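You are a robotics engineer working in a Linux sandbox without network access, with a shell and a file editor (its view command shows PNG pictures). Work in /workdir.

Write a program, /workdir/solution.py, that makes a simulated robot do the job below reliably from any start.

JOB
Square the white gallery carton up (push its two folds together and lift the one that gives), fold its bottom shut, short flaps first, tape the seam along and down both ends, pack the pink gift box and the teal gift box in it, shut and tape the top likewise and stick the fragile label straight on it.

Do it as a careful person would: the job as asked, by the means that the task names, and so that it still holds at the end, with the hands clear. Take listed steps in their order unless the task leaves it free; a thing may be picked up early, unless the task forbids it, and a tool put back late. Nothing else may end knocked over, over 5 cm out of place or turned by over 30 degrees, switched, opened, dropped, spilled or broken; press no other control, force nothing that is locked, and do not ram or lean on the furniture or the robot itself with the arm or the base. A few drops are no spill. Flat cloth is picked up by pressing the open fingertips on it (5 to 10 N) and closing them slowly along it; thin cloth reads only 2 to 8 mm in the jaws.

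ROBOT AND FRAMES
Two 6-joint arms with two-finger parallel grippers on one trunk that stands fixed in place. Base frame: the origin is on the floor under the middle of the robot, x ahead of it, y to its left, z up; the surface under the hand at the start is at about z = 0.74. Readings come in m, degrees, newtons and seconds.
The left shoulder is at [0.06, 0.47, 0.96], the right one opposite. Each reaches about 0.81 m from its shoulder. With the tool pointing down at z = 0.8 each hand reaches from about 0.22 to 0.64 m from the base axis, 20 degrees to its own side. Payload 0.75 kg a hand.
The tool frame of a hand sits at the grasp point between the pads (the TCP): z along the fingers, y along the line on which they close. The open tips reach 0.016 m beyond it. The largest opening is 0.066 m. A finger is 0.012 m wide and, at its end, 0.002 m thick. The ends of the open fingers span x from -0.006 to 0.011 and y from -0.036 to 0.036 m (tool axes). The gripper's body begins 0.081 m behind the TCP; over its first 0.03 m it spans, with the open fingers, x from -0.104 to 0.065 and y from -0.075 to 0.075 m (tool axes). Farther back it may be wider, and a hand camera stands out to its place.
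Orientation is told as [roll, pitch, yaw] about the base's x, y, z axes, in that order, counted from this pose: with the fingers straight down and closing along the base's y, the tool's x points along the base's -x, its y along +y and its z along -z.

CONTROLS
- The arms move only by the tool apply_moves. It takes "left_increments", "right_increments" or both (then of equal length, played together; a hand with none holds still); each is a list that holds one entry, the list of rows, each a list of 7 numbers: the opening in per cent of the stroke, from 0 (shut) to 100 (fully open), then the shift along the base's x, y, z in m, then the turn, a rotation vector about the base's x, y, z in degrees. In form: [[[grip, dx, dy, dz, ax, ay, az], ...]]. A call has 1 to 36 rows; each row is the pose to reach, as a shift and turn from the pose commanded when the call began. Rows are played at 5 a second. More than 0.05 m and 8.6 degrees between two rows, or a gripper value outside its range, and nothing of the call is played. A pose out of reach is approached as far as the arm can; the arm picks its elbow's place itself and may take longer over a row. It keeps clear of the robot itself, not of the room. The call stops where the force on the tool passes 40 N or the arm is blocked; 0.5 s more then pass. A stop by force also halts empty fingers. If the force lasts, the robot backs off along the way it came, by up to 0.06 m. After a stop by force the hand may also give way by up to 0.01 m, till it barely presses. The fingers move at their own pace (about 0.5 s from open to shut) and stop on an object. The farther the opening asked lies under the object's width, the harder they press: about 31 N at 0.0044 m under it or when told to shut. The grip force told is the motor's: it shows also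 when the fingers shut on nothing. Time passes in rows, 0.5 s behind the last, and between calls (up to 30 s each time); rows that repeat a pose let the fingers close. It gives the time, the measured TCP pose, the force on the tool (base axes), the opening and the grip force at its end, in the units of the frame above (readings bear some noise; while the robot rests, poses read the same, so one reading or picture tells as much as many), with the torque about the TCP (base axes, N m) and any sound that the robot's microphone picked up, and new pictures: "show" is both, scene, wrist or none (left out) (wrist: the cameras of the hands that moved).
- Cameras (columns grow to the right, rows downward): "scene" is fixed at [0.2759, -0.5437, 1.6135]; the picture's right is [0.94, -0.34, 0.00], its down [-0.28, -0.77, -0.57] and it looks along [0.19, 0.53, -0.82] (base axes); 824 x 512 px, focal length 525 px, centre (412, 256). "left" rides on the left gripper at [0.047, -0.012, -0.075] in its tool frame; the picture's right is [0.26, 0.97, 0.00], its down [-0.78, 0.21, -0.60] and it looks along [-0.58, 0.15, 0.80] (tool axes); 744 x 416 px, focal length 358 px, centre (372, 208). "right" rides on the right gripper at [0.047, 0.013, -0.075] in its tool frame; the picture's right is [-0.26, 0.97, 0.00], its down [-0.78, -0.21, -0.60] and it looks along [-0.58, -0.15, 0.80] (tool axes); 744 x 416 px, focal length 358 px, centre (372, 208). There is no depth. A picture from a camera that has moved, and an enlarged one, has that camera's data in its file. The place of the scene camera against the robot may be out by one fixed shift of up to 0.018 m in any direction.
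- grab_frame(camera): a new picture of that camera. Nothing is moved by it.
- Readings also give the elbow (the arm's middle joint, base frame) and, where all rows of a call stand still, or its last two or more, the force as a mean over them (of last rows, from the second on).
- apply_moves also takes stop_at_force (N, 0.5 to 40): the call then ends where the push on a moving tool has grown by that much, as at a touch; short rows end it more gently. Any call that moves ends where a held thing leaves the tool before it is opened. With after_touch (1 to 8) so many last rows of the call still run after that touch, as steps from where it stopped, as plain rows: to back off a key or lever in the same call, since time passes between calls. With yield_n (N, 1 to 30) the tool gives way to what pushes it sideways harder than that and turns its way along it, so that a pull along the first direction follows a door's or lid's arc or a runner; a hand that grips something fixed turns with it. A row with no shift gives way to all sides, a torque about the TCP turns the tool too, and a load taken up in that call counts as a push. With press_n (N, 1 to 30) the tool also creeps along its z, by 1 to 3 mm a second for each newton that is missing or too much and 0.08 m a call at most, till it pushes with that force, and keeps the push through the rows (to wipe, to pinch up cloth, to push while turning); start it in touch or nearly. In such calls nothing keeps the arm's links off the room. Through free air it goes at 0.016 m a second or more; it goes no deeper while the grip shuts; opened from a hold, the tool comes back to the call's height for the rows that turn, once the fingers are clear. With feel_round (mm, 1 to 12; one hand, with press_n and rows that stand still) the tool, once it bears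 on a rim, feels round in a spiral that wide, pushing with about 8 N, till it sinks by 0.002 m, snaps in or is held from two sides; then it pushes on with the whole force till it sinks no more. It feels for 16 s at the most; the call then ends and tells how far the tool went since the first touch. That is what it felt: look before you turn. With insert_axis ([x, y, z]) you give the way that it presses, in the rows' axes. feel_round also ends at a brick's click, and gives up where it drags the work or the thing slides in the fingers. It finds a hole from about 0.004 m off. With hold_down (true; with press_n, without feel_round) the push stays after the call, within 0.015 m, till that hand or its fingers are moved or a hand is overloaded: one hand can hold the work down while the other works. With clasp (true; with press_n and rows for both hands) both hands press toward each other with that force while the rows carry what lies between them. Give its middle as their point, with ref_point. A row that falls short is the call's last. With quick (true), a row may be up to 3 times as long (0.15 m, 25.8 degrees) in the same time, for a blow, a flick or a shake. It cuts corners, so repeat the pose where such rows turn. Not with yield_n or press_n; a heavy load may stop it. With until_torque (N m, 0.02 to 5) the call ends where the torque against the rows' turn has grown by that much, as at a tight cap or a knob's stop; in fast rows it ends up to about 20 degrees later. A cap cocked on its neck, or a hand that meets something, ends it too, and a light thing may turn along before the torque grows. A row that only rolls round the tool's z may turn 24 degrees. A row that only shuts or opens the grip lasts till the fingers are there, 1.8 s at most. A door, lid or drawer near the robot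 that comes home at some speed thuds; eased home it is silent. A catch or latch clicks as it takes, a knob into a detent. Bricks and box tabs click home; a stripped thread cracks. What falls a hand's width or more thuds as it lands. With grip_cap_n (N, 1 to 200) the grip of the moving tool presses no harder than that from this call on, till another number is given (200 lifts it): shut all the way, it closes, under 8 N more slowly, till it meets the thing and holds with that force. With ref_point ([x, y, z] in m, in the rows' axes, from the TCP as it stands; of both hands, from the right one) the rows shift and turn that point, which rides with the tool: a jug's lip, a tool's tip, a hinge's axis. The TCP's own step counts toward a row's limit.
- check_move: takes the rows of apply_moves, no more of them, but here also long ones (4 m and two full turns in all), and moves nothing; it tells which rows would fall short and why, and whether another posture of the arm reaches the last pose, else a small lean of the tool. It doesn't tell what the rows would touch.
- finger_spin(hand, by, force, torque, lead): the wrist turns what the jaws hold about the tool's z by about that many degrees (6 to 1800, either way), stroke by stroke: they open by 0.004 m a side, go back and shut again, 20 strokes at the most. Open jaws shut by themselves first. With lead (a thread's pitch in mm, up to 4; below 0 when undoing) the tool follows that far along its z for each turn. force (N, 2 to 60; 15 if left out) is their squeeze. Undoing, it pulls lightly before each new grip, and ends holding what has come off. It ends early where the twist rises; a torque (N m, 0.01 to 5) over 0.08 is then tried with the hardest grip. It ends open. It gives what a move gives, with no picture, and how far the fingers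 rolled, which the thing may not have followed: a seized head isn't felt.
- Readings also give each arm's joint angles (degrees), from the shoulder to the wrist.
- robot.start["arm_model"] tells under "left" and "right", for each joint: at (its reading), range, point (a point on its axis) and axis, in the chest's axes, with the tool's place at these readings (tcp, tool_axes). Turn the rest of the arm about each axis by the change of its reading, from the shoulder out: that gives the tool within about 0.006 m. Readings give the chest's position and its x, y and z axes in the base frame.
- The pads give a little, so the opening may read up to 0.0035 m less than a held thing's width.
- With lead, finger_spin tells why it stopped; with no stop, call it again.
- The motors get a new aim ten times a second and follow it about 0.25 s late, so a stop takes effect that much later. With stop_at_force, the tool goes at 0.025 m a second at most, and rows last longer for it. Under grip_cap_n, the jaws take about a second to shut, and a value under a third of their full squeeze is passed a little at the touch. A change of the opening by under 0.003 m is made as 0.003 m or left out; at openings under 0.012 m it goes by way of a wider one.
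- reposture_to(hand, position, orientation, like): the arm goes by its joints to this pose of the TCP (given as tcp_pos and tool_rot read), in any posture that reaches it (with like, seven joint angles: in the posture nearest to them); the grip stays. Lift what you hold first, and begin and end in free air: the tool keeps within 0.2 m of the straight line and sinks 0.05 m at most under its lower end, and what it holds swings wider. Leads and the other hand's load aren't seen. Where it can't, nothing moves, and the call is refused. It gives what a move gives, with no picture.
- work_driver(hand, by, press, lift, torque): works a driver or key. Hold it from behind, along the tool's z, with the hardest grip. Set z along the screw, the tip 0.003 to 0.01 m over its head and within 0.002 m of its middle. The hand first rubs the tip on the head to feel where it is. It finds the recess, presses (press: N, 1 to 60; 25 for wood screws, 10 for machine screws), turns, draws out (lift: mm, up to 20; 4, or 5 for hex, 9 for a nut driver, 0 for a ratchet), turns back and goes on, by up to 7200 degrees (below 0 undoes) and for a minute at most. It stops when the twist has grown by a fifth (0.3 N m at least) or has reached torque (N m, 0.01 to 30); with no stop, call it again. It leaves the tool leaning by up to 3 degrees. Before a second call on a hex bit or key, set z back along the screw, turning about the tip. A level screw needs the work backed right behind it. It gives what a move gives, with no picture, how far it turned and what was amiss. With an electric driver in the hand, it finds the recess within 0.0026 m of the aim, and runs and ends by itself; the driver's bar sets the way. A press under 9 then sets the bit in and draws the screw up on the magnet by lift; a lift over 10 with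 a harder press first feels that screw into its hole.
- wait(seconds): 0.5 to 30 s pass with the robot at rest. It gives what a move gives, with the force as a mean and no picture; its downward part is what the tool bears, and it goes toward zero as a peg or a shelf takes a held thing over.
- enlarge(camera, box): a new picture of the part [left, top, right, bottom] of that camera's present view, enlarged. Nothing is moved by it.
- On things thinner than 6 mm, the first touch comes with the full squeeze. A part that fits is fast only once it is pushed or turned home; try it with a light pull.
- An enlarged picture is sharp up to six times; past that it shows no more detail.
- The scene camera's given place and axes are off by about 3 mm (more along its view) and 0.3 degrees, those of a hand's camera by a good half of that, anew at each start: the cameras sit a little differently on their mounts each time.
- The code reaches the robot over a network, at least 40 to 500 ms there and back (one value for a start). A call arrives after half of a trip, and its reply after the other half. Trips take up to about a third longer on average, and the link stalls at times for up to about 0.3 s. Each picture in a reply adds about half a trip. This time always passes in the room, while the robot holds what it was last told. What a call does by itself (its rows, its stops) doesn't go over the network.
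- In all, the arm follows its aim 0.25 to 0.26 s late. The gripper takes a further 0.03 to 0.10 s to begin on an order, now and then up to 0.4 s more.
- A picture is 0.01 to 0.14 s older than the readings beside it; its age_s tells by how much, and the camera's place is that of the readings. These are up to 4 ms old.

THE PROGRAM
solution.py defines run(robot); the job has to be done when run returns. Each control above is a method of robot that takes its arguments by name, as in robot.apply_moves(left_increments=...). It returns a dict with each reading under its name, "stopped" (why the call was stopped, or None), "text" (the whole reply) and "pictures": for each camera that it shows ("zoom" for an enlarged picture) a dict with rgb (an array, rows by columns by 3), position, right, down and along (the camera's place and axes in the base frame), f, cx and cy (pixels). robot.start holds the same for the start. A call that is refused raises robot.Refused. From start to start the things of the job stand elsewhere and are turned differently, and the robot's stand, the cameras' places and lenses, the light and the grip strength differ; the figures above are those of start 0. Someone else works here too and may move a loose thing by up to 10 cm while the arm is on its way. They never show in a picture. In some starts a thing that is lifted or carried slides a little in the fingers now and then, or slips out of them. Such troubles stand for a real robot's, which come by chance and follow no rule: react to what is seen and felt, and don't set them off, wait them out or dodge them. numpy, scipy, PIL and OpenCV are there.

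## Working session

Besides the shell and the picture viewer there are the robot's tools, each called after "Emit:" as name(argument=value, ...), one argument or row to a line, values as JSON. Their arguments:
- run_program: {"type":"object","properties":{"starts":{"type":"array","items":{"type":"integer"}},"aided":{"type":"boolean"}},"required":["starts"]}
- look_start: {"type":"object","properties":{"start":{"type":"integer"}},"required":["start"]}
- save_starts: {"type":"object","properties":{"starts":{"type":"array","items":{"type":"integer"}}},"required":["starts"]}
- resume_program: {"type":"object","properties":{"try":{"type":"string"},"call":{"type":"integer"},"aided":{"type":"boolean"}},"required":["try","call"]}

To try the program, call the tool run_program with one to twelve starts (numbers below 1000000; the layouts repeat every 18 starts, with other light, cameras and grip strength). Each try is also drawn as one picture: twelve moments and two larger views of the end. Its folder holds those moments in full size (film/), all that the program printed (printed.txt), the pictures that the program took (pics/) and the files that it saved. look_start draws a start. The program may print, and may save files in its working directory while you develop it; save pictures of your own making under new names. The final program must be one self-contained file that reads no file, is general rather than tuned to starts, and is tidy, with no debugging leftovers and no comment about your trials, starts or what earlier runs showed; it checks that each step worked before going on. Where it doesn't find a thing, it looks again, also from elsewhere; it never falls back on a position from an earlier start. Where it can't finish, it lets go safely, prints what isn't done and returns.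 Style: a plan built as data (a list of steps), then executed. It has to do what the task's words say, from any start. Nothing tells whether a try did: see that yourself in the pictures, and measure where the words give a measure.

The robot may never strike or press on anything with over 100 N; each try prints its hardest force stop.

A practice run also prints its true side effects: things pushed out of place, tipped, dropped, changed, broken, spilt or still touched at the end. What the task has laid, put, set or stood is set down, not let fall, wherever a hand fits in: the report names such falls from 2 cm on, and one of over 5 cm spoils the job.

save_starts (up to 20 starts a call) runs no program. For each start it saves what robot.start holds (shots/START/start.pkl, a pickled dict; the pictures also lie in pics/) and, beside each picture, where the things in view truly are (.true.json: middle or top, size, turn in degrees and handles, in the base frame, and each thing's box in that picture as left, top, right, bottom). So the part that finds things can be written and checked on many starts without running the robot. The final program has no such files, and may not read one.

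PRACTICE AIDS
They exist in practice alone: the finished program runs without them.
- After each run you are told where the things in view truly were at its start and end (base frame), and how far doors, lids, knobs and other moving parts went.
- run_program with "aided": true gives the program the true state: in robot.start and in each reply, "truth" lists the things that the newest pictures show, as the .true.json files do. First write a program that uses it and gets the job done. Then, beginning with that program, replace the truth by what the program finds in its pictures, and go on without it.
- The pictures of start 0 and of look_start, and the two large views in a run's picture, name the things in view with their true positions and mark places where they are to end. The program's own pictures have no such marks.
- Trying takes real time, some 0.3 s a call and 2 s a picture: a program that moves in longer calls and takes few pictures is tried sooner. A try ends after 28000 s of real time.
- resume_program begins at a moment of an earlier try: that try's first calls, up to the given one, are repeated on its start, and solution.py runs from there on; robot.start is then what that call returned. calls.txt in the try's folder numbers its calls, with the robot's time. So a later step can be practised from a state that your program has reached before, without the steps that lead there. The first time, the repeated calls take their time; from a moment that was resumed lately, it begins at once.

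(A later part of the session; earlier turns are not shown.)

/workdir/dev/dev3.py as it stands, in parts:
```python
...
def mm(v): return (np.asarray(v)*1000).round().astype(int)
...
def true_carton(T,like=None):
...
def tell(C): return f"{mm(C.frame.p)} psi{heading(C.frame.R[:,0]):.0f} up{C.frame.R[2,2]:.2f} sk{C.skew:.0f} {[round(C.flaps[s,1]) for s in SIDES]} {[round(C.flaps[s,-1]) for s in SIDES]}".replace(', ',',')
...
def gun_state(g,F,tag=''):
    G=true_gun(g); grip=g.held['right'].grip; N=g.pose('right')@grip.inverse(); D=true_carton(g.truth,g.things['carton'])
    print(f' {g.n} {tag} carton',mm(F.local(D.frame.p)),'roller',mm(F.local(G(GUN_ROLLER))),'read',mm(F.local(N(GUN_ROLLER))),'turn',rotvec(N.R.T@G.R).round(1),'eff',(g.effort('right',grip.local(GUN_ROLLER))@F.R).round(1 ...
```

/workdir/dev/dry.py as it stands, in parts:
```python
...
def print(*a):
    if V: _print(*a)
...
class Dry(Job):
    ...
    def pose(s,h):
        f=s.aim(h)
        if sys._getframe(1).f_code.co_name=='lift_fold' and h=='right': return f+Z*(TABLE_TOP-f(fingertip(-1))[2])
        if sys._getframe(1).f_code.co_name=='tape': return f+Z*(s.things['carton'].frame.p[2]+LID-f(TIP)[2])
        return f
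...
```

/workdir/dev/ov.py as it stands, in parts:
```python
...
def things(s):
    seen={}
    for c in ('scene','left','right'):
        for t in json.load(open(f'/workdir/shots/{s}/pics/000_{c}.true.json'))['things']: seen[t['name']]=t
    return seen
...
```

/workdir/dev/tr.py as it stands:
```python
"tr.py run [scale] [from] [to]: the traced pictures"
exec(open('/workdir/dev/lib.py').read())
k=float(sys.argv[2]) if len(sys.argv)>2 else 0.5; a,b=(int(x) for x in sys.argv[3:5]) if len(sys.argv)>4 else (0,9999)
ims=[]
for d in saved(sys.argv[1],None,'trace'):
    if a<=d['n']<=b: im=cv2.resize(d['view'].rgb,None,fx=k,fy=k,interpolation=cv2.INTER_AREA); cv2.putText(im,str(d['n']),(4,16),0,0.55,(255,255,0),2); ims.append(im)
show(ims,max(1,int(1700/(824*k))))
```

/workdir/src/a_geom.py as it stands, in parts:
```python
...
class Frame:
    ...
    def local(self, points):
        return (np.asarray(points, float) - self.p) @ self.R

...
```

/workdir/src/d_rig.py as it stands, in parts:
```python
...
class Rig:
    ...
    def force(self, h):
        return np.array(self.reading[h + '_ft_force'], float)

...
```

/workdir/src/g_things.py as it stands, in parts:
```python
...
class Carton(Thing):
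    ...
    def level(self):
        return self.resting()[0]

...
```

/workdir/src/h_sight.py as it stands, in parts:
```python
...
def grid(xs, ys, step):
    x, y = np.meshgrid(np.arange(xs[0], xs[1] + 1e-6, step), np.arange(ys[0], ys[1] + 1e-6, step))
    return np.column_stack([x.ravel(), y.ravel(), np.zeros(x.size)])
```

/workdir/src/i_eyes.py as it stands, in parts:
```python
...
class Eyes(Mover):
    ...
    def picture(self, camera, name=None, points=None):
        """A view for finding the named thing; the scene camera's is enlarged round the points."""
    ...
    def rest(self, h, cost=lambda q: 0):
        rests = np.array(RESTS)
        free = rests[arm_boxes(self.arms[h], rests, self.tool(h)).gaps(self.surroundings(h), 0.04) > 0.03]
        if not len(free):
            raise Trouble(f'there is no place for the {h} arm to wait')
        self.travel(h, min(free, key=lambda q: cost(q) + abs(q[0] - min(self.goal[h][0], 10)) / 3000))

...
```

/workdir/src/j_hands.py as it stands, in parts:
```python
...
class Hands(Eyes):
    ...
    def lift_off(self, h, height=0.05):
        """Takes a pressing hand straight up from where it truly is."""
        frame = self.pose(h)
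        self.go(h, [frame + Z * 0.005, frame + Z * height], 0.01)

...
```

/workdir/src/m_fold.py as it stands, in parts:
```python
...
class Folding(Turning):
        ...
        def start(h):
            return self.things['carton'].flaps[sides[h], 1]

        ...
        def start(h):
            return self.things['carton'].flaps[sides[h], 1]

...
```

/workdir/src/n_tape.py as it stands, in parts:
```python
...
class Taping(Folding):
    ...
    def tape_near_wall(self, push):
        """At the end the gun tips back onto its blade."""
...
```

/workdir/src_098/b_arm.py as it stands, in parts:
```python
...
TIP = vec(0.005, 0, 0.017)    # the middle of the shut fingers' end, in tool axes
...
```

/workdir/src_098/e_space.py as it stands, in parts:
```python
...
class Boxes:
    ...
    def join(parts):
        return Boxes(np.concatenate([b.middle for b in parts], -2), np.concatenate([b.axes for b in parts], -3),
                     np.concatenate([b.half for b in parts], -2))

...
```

View /workdir/pics/m.png

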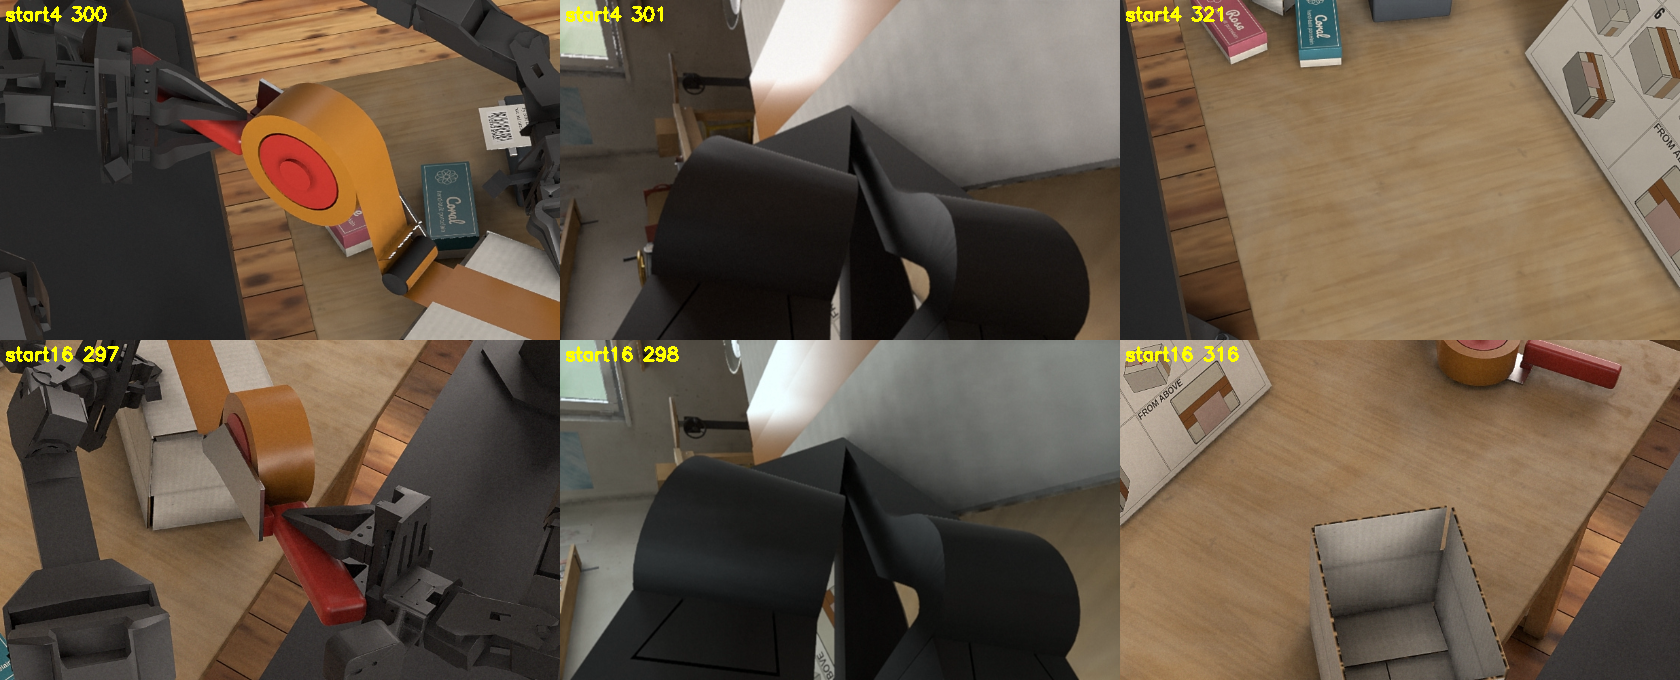

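```bash
cd /workdir; cat > dev/x1.py <<'EOF'
def experiment(g):
    pl=g.play; F=g.things['carton'].level()
    def play(tracks,*a,**k):
        pl(tracks,*a,**k); g.picture('scene','trace',F.p+grid((-0.2,0.2),(-0.2,0.2),0.2)+Z*0.03)
        try: t=tell(true_carton(g.truth,g.things.get('carton')))[:40]; gun_state(g,F,''.join(h[0] for h in tracks))
        except Exception as e: t=repr(e)
        print('     ',t,'left tip',mm(F.local(g.pose('left')(TIP))),g.force('left'))
    g.play=play
    g.tape_near_wall(1.0); g.lift_off('left',0.06); g.rest('left')
EOF
dev/mk dev/x1.py; for s in 2 7 10 14; do dev/log 106_start$s 900 150 | grep -A7 "near wall" | grep -o "near wall @[0-9]*\|[0-9]* .'heard: snap" | tr '\n' ' '; echo; done
```

```text
built
near wall @284 299 ['heard: snap near wall @648 663 ['heard: snap 
near wall @281 298 ['heard: snap near wall @605 616 ['heard: snap 619 ['heard: snap 
near wall @283 296 ['heard: snap near wall @592 604 ['heard: snap 
near wall @292 305 ['heard: snap near wall @635 659 ['heard: snap near wall @737 750 ['heard: snap 
```

Emit:
resume_program(
  try="106_start4",
  call=297,
  aided=true,
)

```text
start 4: the program crashed; ended at 603 s after 0 calls; force stops 0; side effects: pk carton front bottom is still touched; pk gun is still touched; picture: runs/107_start4/film.png
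truly, at the start (base frame, m): white gallery carton middle [0.419, -0.072, 0.742], turned -90.0 degrees; pink gift box middle [0.304, 0.213, 0.757], turned -76.0 degrees; white gallery carton inside top [0.375, -0.072, 0.813], turned -90.0 degrees; teal gift box middle [0.417, 0.17, 0.757], turned -101.0 degrees; fragile label middle [0.531, 0.221, 0.815], turned -100.0 degrees; white gallery carton left bottom flap middle [0.337, -0.042, 0.748], turned to 0.0 degrees (shut 90.0, open 0.0); white gallery carton front bottom flap middle [0.333, -0.072, 0.742], turned to 0.0 degrees (shut 90.0, open 0.0); white gallery carton left wall middle [0.419, -0.042, 0.748], turned to 2.0 degrees (shut 90.0, open 0.0); white gallery carton back bottom flap middle [0.333, -0.212, 0.751], turned to 0.0 degrees (shut 90.0, open 0.0); white gallery carton right bottom flap middle [0.336, -0.242, 0.744], turned to -0.0 degrees (shut 90.0, open 0.0); white gallery carton back wall middle [0.419, -0.212, 0.751], turned to 178.0 degrees (shut 90.0, open 0.0); label feeder middle [0.556, 0.216, 0.777], turned -100.0 degrees; white gallery carton left top flap middle [0.502, -0.042, 0.748], turned to 0.0 degrees (shut 90.0, open 0.0); white gallery carton right wall middle [0.419, -0.242, 0.744], turned to 2.0 degrees (shut 90.0, open 0.0); white gallery carton front top flap middle [0.506, -0.072, 0.742], turned to 0.0 degrees (shut 90.0, open 0.0); white gallery carton back top flap middle [0.505, -0.212, 0.751], turned to 0.0 degrees (shut 90.0, open 0.0)
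truly, at the end (base frame, m): white gallery carton middle [0.474, -0.095, 0.861], turned 135.0 degrees; pink gift box middle [0.304, 0.213, 0.757], turned -76.0 degrees; white gallery carton inside top [0.423, -0.147, 0.906], turned 135.0 degrees; teal gift box middle [0.417, 0.17, 0.757], turned -101.0 degrees; fragile label middle [0.531, 0.221, 0.815], turned -100.0 degrees; white gallery carton front bottom flap middle [0.449, -0.121, 0.912], turned to 90.7 degrees (shut 90.0, open 0.0); red tape gun middle [0.321, -0.047, 1.079], turned -46.0 degrees; white gallery carton right bottom flap middle [0.374, -0.099, 0.906], turned to 93.8 degrees (shut 90.0, open 0.0); white gallery carton back bottom flap middle [0.395, -0.17, 0.912], turned to 90.5 degrees (shut 90.0, open 0.0); white gallery carton left bottom flap middle [0.47, -0.191, 0.903], turned to 98.4 degrees (shut 90.0, open 0.0); white gallery carton left wall middle [0.494, -0.217, 0.861], turned to 88.3 degrees (shut 90.0, open 0.0); white gallery carton back wall middle [0.37, -0.195, 0.861], turned to 91.7 degrees (shut 90.0, open 0.0); white gallery carton front top flap middle [0.474, -0.096, 0.775], turned to 0.4 degrees (shut 90.0, open 0.0); white gallery carton left top flap middle [0.494, -0.217, 0.779], turned to 0.0 degrees (shut 90.0, open 0.0); white gallery carton back top flap middle [0.371, -0.194, 0.775], turned to 1.4 degrees (shut 90.0, open 0.0); carton leaflet middle [0.767, -0.163, 0.873], turned -89.0 degrees
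truly, parts that move: white gallery carton left bottom flap turns from 90 (shut) to 0 (open) degrees: 0 at the start, 0 to 160.4 on the way, 98.4 at the end; white gallery carton front bottom flap turns from 90 (shut) to 0 (open) degrees: 0 at the start, -1.4 to 90.7 on the way, 90.7 at the end; white gallery carton left wall turns from 90 (shut) to 0 (open) degrees: 2 at the start, 2 to 135 on the way, 88.3 at the end; white gallery carton back bottom flap turns from 90 (shut) to 0 (open) degrees: 0 at the start, -1.5 to 90.5 on the way, 90.5 at the end; white gallery carton right bottom flap turns from 90 (shut) to 0 (open) degrees: -0 at the start, -0 to 158.7 on the way, 93.8 at the end; white gallery carton back wall turns from 90 (shut) to 0 (open) degrees: 178 at the start, 45 to 178 on the way, 91.7 at the end; white gallery carton left top flap turns from 90 (shut) to 0 (open) degrees: 0 at the start, 0 to 0 on the way, 0 at the end; white gallery carton right wall turns from 90 (shut) to 0 (open) degrees: 2 at the start, 2 to 135 on the way, 88.3 at the end
Traceback (most recent call last):
  File "solution.py", line 2571, in run
    g.save(); print('end call',g.n,'real',round(time.time()-g.t0),'cpu',round(time.process_time()))
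    ~~~~~~^^
  File "solution.py", line 2497, in save
    d={k:v for k,v in s.__dict__.items() if k not in('robot','views','move')}; d['reading']={k:v for k,v in s.reading.items() if k!='pictures'}; dump(d,f'st/{s.n}.pkl')
                                                                                                                                                 ~~~~^^^^^^^^^^^^^^^^^^^
  File "solution.py", line 2450, in dump
    with open(path,'wb') as f: _P(f).dump(o)
                               ~~~~~~~~~~^^^
AttributeError: Can't get local object 'experiment.<locals>.play'
```

```bash
cd /workdir; dev/log 107_start4 10 300; ls runs | tail -3
```

```text
#### 107_start4
resumed (np.float64(0.001), -106, '/workdir/runs/106_start4/st/297.pkl')
TROUBLE AttributeError("Can't get local object 'experiment.<locals>.play'") ['experiment:2598', 'tape_near_wall:2533', 'save:2497', 'dump:2450']
106_start8
106_start9
107_start4
```

```bash
cd /workdir; sed -i "s/if k not in('robot','views','move')/if k not in('robot','views','move','play')/" dev/dev3.py; dev/mk dev/x1.py; cp -r src src_106
```

```text
built
```

Emit:
resume_program(
  try="106_start4",
  call=297,
  aided=true,
)

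```text
start 4: the program ran to its end; ended at 630 s after 30 calls; force stops 0; side effects: pk carton front bottom is still touched; pk gun is still touched; picture: runs/108_start4/film.png
truly, at the start (base frame, m): white gallery carton middle [0.419, -0.072, 0.742], turned -90.0 degrees; pink gift box middle [0.304, 0.213, 0.757], turned -76.0 degrees; white gallery carton inside top [0.375, -0.072, 0.813], turned -90.0 degrees; teal gift box middle [0.417, 0.17, 0.757], turned -101.0 degrees; fragile label middle [0.531, 0.221, 0.815], turned -100.0 degrees; white gallery carton left bottom flap middle [0.337, -0.042, 0.748], turned to 0.0 degrees (shut 90.0, open 0.0); white gallery carton front bottom flap middle [0.333, -0.072, 0.742], turned to 0.0 degrees (shut 90.0, open 0.0); white gallery carton left wall middle [0.419, -0.042, 0.748], turned to 2.0 degrees (shut 90.0, open 0.0); white gallery carton back bottom flap middle [0.333, -0.212, 0.751], turned to 0.0 degrees (shut 90.0, open 0.0); white gallery carton right bottom flap middle [0.336, -0.242, 0.744], turned to -0.0 degrees (shut 90.0, open 0.0); white gallery carton back wall middle [0.419, -0.212, 0.751], turned to 178.0 degrees (shut 90.0, open 0.0); label feeder middle [0.556, 0.216, 0.777], turned -100.0 degrees; white gallery carton left top flap middle [0.502, -0.042, 0.748], turned to 0.0 degrees (shut 90.0, open 0.0); white gallery carton right wall middle [0.419, -0.242, 0.744], turned to 2.0 degrees (shut 90.0, open 0.0); white gallery carton front top flap middle [0.506, -0.072, 0.742], turned to 0.0 degrees (shut 90.0, open 0.0); white gallery carton back top flap middle [0.505, -0.212, 0.751], turned to 0.0 degrees (shut 90.0, open 0.0)
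truly, at the end (base frame, m): white gallery carton middle [0.473, -0.096, 0.861], turned 135.0 degrees; white gallery carton inside top [0.423, -0.148, 0.906], turned 135.0 degrees; teal gift box middle [0.417, 0.17, 0.757], turned -101.0 degrees; fragile label middle [0.531, 0.221, 0.815], turned -100.0 degrees; white gallery carton front bottom flap middle [0.448, -0.122, 0.912], turned to 90.7 degrees (shut 90.0, open 0.0); red tape gun middle [0.265, 0.016, 0.974], turned -48.0 degrees; white gallery carton right bottom flap middle [0.373, -0.1, 0.906], turned to 93.7 degrees (shut 90.0, open 0.0); white gallery carton back bottom flap middle [0.394, -0.171, 0.912], turned to 90.4 degrees (shut 90.0, open 0.0); white gallery carton left bottom flap middle [0.469, -0.192, 0.903], turned to 98.4 degrees (shut 90.0, open 0.0); white gallery carton right wall middle [0.349, -0.075, 0.861], turned to 88.3 degrees (shut 90.0, open 0.0); white gallery carton left wall middle [0.494, -0.218, 0.861], turned to 88.3 degrees (shut 90.0, open 0.0); white gallery carton back wall middle [0.369, -0.196, 0.861], turned to 91.7 degrees (shut 90.0, open 0.0); white gallery carton right top flap middle [0.349, -0.075, 0.779], turned to -0.0 degrees (shut 90.0, open 0.0); white gallery carton left top flap middle [0.494, -0.218, 0.779], turned to 0.0 degrees (shut 90.0, open 0.0); white gallery carton back top flap middle [0.37, -0.195, 0.775], turned to 2.3 degrees (shut 90.0, open 0.0); carton leaflet middle [0.767, -0.163, 0.873], turned -89.0 degrees
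truly, parts that move: white gallery carton left bottom flap turns from 90 (shut) to 0 (open) degrees: 0 at the start, 0 to 98.4 on the way, 98.4 at the end; white gallery carton front bottom flap turns from 90 (shut) to 0 (open) degrees: 0 at the start, 0 to 90.7 on the way, 90.7 at the end; white gallery carton left wall turns from 90 (shut) to 0 (open) degrees: 2 at the start, 2 to 88.3 on the way, 88.3 at the end; white gallery carton back bottom flap turns from 90 (shut) to 0 (open) degrees: 0 at the start, 0 to 90.5 on the way, 90.4 at the end; white gallery carton right bottom flap turns from 90 (shut) to 0 (open) degrees: -0 at the start, -0 to 93.8 on the way, 93.7 at the end; white gallery carton back wall turns from 90 (shut) to 0 (open) degrees: 178 at the start, 91.7 to 178 on the way, 91.7 at the end; white gallery carton left top flap turns from 90 (shut) to 0 (open) degrees: 0 at the start, 0 to 0 on the way, 0 at the end; white gallery carton right wall turns from 90 (shut) to 0 (open) degrees: 2 at the start, 2 to 88.3 on the way, 88.3 at the end
```

```bash
cd /workdir; dev/log 108_start4 50 190 | grep -v "heard: rip"; python3 dev/tr.py 108_start4 0.45
```

```text
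#### 108_start4
resumed (np.float64(0.001), -106, '/workdir/runs/106_start4/st/297.pkl')
== near wall @297 t602.5
 299 r carton [-1  0  0] roller [110   3  71] read [109   1  70] turn [ 0.  -0.1 -0.2] eff [-0.2 -1.6  2.1] w 0.0218
      [ 422 -146  861] psi135 up1.00 sk-2 [94, left tip [  1 -40  52] [ 0.4  1.1 23.5]
 301 r carton [-1  0  0] roller [129   4  62] read [127   0  61] turn [ 0.1 -0.6 -0.2] eff [ 0.1 -0.9  2.5] w 0.0218
      [ 422 -146  861] psi135 up1.00 sk-2 [94, left tip [  1 -40  52] [-0.3  0.8 19.2]
  gun 303 [-50  -6  -2] [-0.6  0.1  0.2] [ 0  6 -7] 
 305 r carton [-1  0  0] roller [119   8  49] read [125   1  40] turn [ 0.2 -1.1  1. ] eff [-0.3 -0.2  3. ] w 0.0218
      [ 422 -146  861] psi135 up1.00 sk-2 [94, left tip [  1 -40  52] [-1.   2.3 18.8]
 307 r carton [-1  0  0] roller [119   6  54] read [124   0  46] turn [ 0.1 -0.8  0.7] eff [-0.2 -0.4  1.4] w 0.0218
      [ 422 -146  861] psi135 up1.00 sk-2 [94, left tip [  1 -40  52] [-1.   3.5 24.1]
 309 r carton [-1  0  0] roller [113   7  43] read [118   1  35] turn [ 0.2 -0.9  0.5] eff [-1.6 -0.7  1.8] w 0.0218
      [ 422 -146  861] psi135 up1.00 sk-2 [94, left tip [  1 -40  52] [-1.1  2.  18.4]
 311 r carton [-1  0  0] roller [93  7 63] read [97  1 58] turn [ 0.2 -1.1 -0.5] eff [-0.9 -0.5 -1.8] w 0.0218
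      [ 422 -146  861] psi135 up1.00 sk-2 [94, left tip [  1 -40  52] [ 0.5 -0.2 20.7]
 313 r carton [-1  0  0] roller [90  8 63] read [95  2 51] turn [ 0.2 -0.9  1.9] eff [-0.  -2.8 -4. ] w 0.0218
      [ 422 -146  861] psi136 up1.00 sk-2 [94, left tip [  1 -40  52] [ 3.7 -3.7 18.3]
 315 r carton [-1  0  0] roller [89  9 63] read [95  3 47] turn [ 0.2 -1.   3. ] eff [-0.  -2.8 -4.2] w 0.0218
      [ 422 -146  861] psi135 up1.00 sk-2 [94, left tip [  1 -41  52] [ 4.2 -3.  19.4]
 317 r carton [-1  0  0] roller [87  7 65] read [94  2 47] turn [ 0.2 -1.   3.5] eff [-0.  -1.6 -4.1] w 0.0218
      [ 422 -146  861] psi135 up1.00 sk-2 [94, left tip [  1 -41  52] [ 2.3 -1.1 22.2]
 319 r carton [-1  0  0] roller [84  8 63] read [93  1 40] turn [ 0.3 -1.4  5.4] eff [ 0.2 -2.1 -5.4] w 0.0224
      [ 422 -145  861] psi135 up1.00 sk-2 [94, left tip [  1 -41  52] [ 3.  -0.5 23.2]
 321 r carton [-2  0  0] roller [82  7 64] read [93  1 35] turn [ 0.2 -1.1  6.9] eff [ 0.1 -2.4 -6.6] w 0.0228
      [ 422 -145  861] psi135 up1.00 sk-2 [94, left tip [  1 -41  52] [ 1.9 -1.2 17.8]
 323 r carton [-2  0  0] roller [83  6 62] read [92  1 35] turn [ 0.1 -0.7  6.3] eff [ 0.1 -2.  -6.8] w 0.0228
      [ 422 -145  861] psi135 up1.00 sk-2 [94, left tip [  1 -41  52] [ 1.1  2.4 21.9]
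 325 r carton [-1  0  0] roller [81  4 63] read [91 -1 33] turn [ 0.1 -0.7  7.1] eff [ 0.2 -1.9 -9.7] w 0.0231
      [ 422 -146  861] psi135 up1.00 sk-2 [94, left tip [  1 -41  52] [ 1.2 -0.4 19. ]
 327 r carton [-2  1  0] roller [80  3 65] read [91 -3 27] turn [ 0.3 -1.4  9.5] eff [  0.1  -1.4 -11.4] w 0.0245
      [ 421 -146  861] psi135 up1.00 sk-2 [94, left tip [  1 -40  52] [ 0.6 -0.6 21.3]
TROUBLE Trouble('the gun has caught on the carton') ['experiment:2598', 'tape_near_wall:2533', 'tape_near_wall:2168', 'roll_to:2079', 'roll:2531', 'roll:2073']
end call 327 real 56 cpu 1
```

View /workdir/pics/m.png

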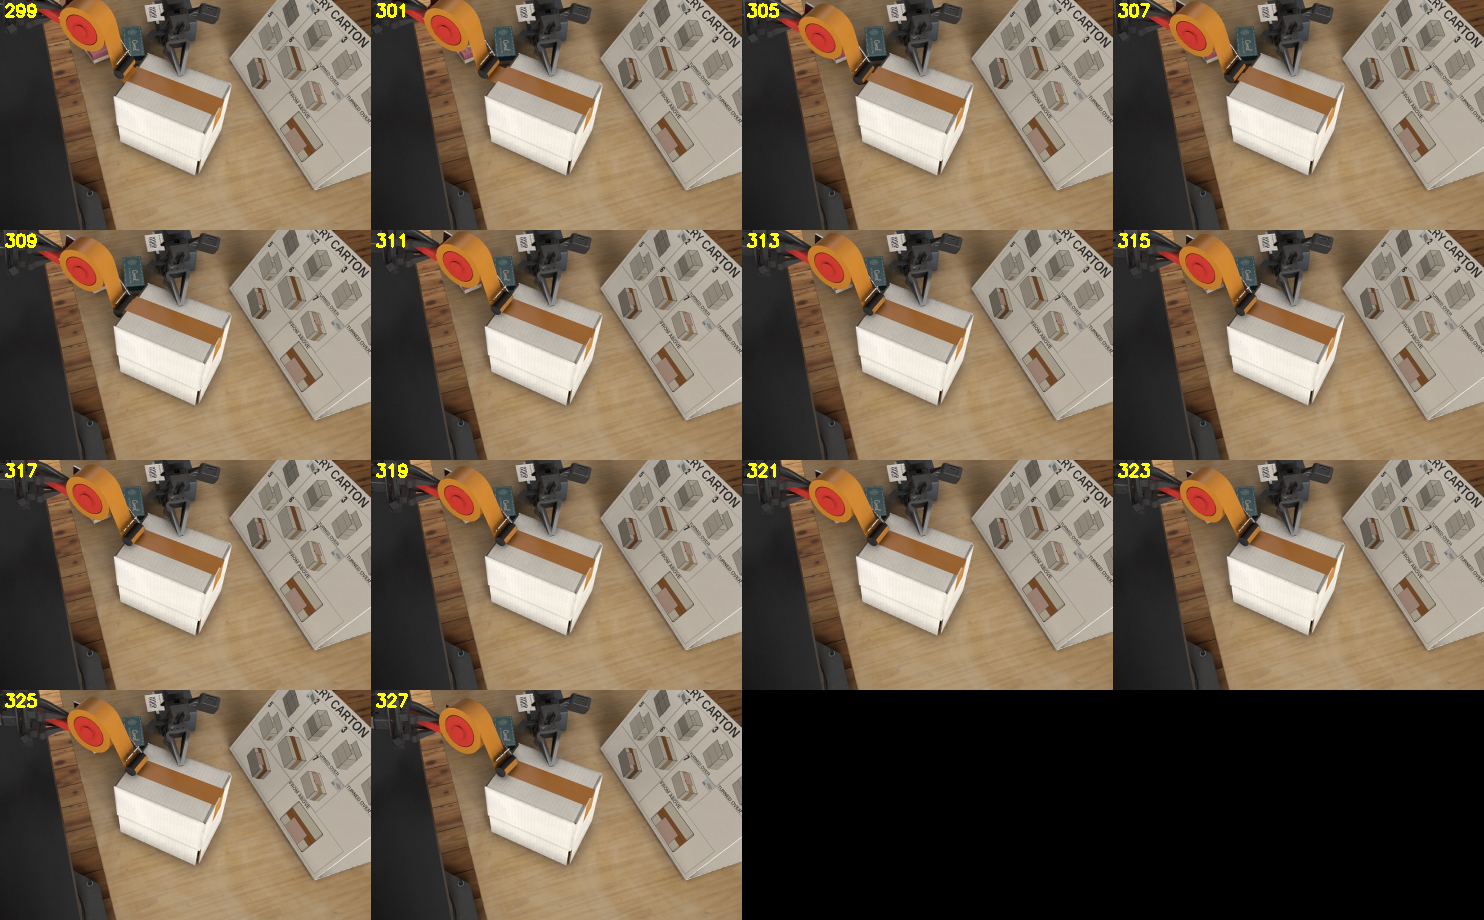

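```bash
cd /workdir; sed -n '305,315p' runs/106_start16/calls.txt | tr '\n' ';'; echo; dev/log 106_start16 400 120 | grep -A4 "307 .'heard"; for s in 4 16 2 7 10; do dev/log 106_start$s 900 120 | grep "  gun " | cut -c1-62 | head -3; done
cat > dev/x2.py <<'EOF'
def run(robot):
    for c in ('scene','left'):
        p=robot.grab_frame(camera=c)['pictures'][c]; cv2.imwrite(f'{c}.png',np.asarray(p['rgb'])[...,2::-1])
    print(robot.start['left_tcp_pos'],robot.start['right_tcp_pos'],robot.start['left_ft_force'])
EOF
dev/mk dev/x2.py
```

```text
305 594.6 s apply_moves;306 602.2 s apply_moves;307 606.0 s apply_moves;308 608.9 s apply_moves;309 612.9 s apply_moves;310 618.2 s apply_moves;311 622.8 s apply_moves;312 627.8 s apply_moves;313 629.3 s apply_moves;314 630.7 s apply_moves;315 636.5 s apply_moves;
  TEXT 307 ['heard: snap']
  TEXT 310 ['heard: thud']
   311 r laying_the_gun [0, 19]
== 6 tape the bottom @315 t636.5
   unsure 316 1v b0.37 s0.15
  gun 262 [-53 -17  -1] [-1.3  0.2 -0.3] [-1  1 -4] 
  gun 264 [-52 -16   0] [-1.4 -0.1 -1.1] [-1  2 -2] 
  gun 277 [-53 -12  -3] [-1.4  0.2 -1.1] [-1  1 -2] 
  gun 258 [-50 -16  -1] [0.9 0.3 0.2] [ 4 -4 -1] 
  gun 260 [-50 -16   0] [ 0.4 -0.1  0.6] [ 4 -4 -1] 
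  gun 273 [-50 -16   1] [-0.1 -0.8 -1.1] [ 5 -4  0] 
  gun 250 [-47 -19  -6] [-0.8  0.4  0.5] [-6 -2  0] 
  gun 252 [-45 -23  -5] [-0.5  0.3  0.5] [-4 -5 -3] 
  gun 267 [-51 -19  -3] [-0.5  1.1 -0.6] [-2 -4 -2] 
  gun 242 [-51 -17  -2] [-1.7  1.9  0.5] [-7  3 -2] 
  gun 244 [-51 -17  -2] [-1.5  1.7 -0.3] [-6  2 -2] 
  gun 260 [-52 -20  -1] [-1.1  1.7 -1. ] [-3  0 -1] 
  gun 247 [-45 -22  -6] [-0.5  0.9  0.1] [ 2 -2 -3] 
  gun 249 [-45 -23  -6] [-0.5  0.9  0.2] [ 2 -3 -4] 
  gun 262 [-51 -20  -4] [-0.   0.9 -0.5] [ 2 -1 -2] 
built
```

Emit:
resume_program(
  try="106_start16",
  call=308,
  aided=true,
)

```text
start 16: the program ran to its end; ended at 609 s after 2 calls; force stops 0; side effects: pk carton front bottom is still touched; pk gun is still touched; picture: runs/109_start16/film.png
truly, at the start (base frame, m): white gallery carton middle [0.42, -0.02, 0.742], turned -90.0 degrees; pink gift box middle [0.306, 0.225, 0.757], turned -108.0 degrees; white gallery carton inside top [0.375, -0.02, 0.813], turned -90.0 degrees; teal gift box middle [0.43, 0.257, 0.757], turned -107.0 degrees; fragile label middle [0.55, 0.254, 0.815], turned -86.0 degrees; white gallery carton left bottom flap middle [0.338, 0.01, 0.748], turned to 0.0 degrees (shut 90.0, open 0.0); white gallery carton front bottom flap middle [0.334, -0.02, 0.742], turned to 0.0 degrees (shut 90.0, open 0.0); white gallery carton left wall middle [0.42, 0.01, 0.748], turned to 2.0 degrees (shut 90.0, open 0.0); white gallery carton back bottom flap middle [0.334, -0.16, 0.751], turned to 0.0 degrees (shut 90.0, open 0.0); label feeder middle [0.575, 0.256, 0.777], turned -86.0 degrees; white gallery carton back wall middle [0.42, -0.16, 0.751], turned to 178.0 degrees (shut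 90.0, open 0.0); white gallery carton left top flap middle [0.502, 0.01, 0.748], turned to 0.0 degrees (shut 90.0, open 0.0); white gallery carton front top flap middle [0.506, -0.02, 0.742], turned to 0.0 degrees (shut 90.0, open 0.0); white gallery carton back top flap middle [0.506, -0.16, 0.751], turned to 0.0 degrees (shut 90.0, open 0.0)
truly, at the end (base frame, m): white gallery carton middle [0.46, -0.091, 0.919], turned 135.0 degrees; pink gift box middle [0.306, 0.225, 0.757], turned -108.0 degrees; white gallery carton inside top [0.409, -0.147, 0.958], turned 135.0 degrees; teal gift box middle [0.43, 0.257, 0.757], turned -107.0 degrees; fragile label middle [0.55, 0.254, 0.815], turned -86.0 degrees; white gallery carton front bottom flap middle [0.435, -0.122, 0.967], turned to 90.5 degrees (shut 90.0, open 0.0); red tape gun middle [0.304, -0.039, 1.135], turned -48.0 degrees; white gallery carton right bottom flap middle [0.36, -0.099, 0.962], turned to 94.9 degrees (shut 90.0, open 0.0); white gallery carton back bottom flap middle [0.381, -0.17, 0.962], turned to 90.5 degrees (shut 90.0, open 0.0); white gallery carton right wall middle [0.336, -0.07, 0.921], turned to 88.4 degrees (shut 90.0, open 0.0); white gallery carton left wall middle [0.48, -0.212, 0.907], turned to 88.4 degrees (shut 90.0, open 0.0); white gallery carton back wall middle [0.356, -0.19, 0.909], turned to 91.6 degrees (shut 90.0, open 0.0); white gallery carton front top flap middle [0.46, -0.083, 0.833], turned to 0.6 degrees (shut 90.0, open 0.0); white gallery carton right top flap middle [0.336, -0.061, 0.839], turned to -0.0 degrees (shut 90.0, open 0.0); white gallery carton back top flap middle [0.357, -0.181, 0.823], turned to 1.2 degrees (shut 90.0, open 0.0); carton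 leaflet middle [0.796, -0.111, 0.873], turned -91.0 degrees
truly, parts that move: white gallery carton left bottom flap turns from 90 (shut) to 0 (open) degrees: 0 at the start, -0.1 to 154.7 on the way, 94.4 at the end; white gallery carton front bottom flap turns from 90 (shut) to 0 (open) degrees: 0 at the start, -0.1 to 90.6 on the way, 90.5 at the end; white gallery carton left wall turns from 90 (shut) to 0 (open) degrees: 2 at the start, 2 to 135 on the way, 88.4 at the end; white gallery carton back bottom flap turns from 90 (shut) to 0 (open) degrees: 0 at the start, -0.5 to 90.6 on the way, 90.5 at the end; white gallery carton back wall turns from 90 (shut) to 0 (open) degrees: 178 at the start, 45 to 178 on the way, 91.6 at the end; white gallery carton left top flap turns from 90 (shut) to 0 (open) degrees: 0 at the start, 0 to 0 on the way, 0 at the end; white gallery carton front top flap turns from 90 (shut) to 0 (open) degrees: 0 at the start, -0.2 to 1.6 on the way, 0.6 at the end; white gallery carton back top flap turns from 90 (shut) to 0 (open) degrees: 0 at the start, -0.1 to 4 on the way, 1.2 at the end
```

```bash
cd /workdir; cat runs/109_start16/printed.txt; python3 - <<'EOF'
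import cv2,numpy as np
a,b=(cv2.imread(f'/workdir/runs/109_start16/{c}.png') for c in('scene','left'))
cv2.imwrite('/workdir/pics/m.png',np.hstack([a[:416,150:700],b]))
EOF
```

```text
(no output)
```

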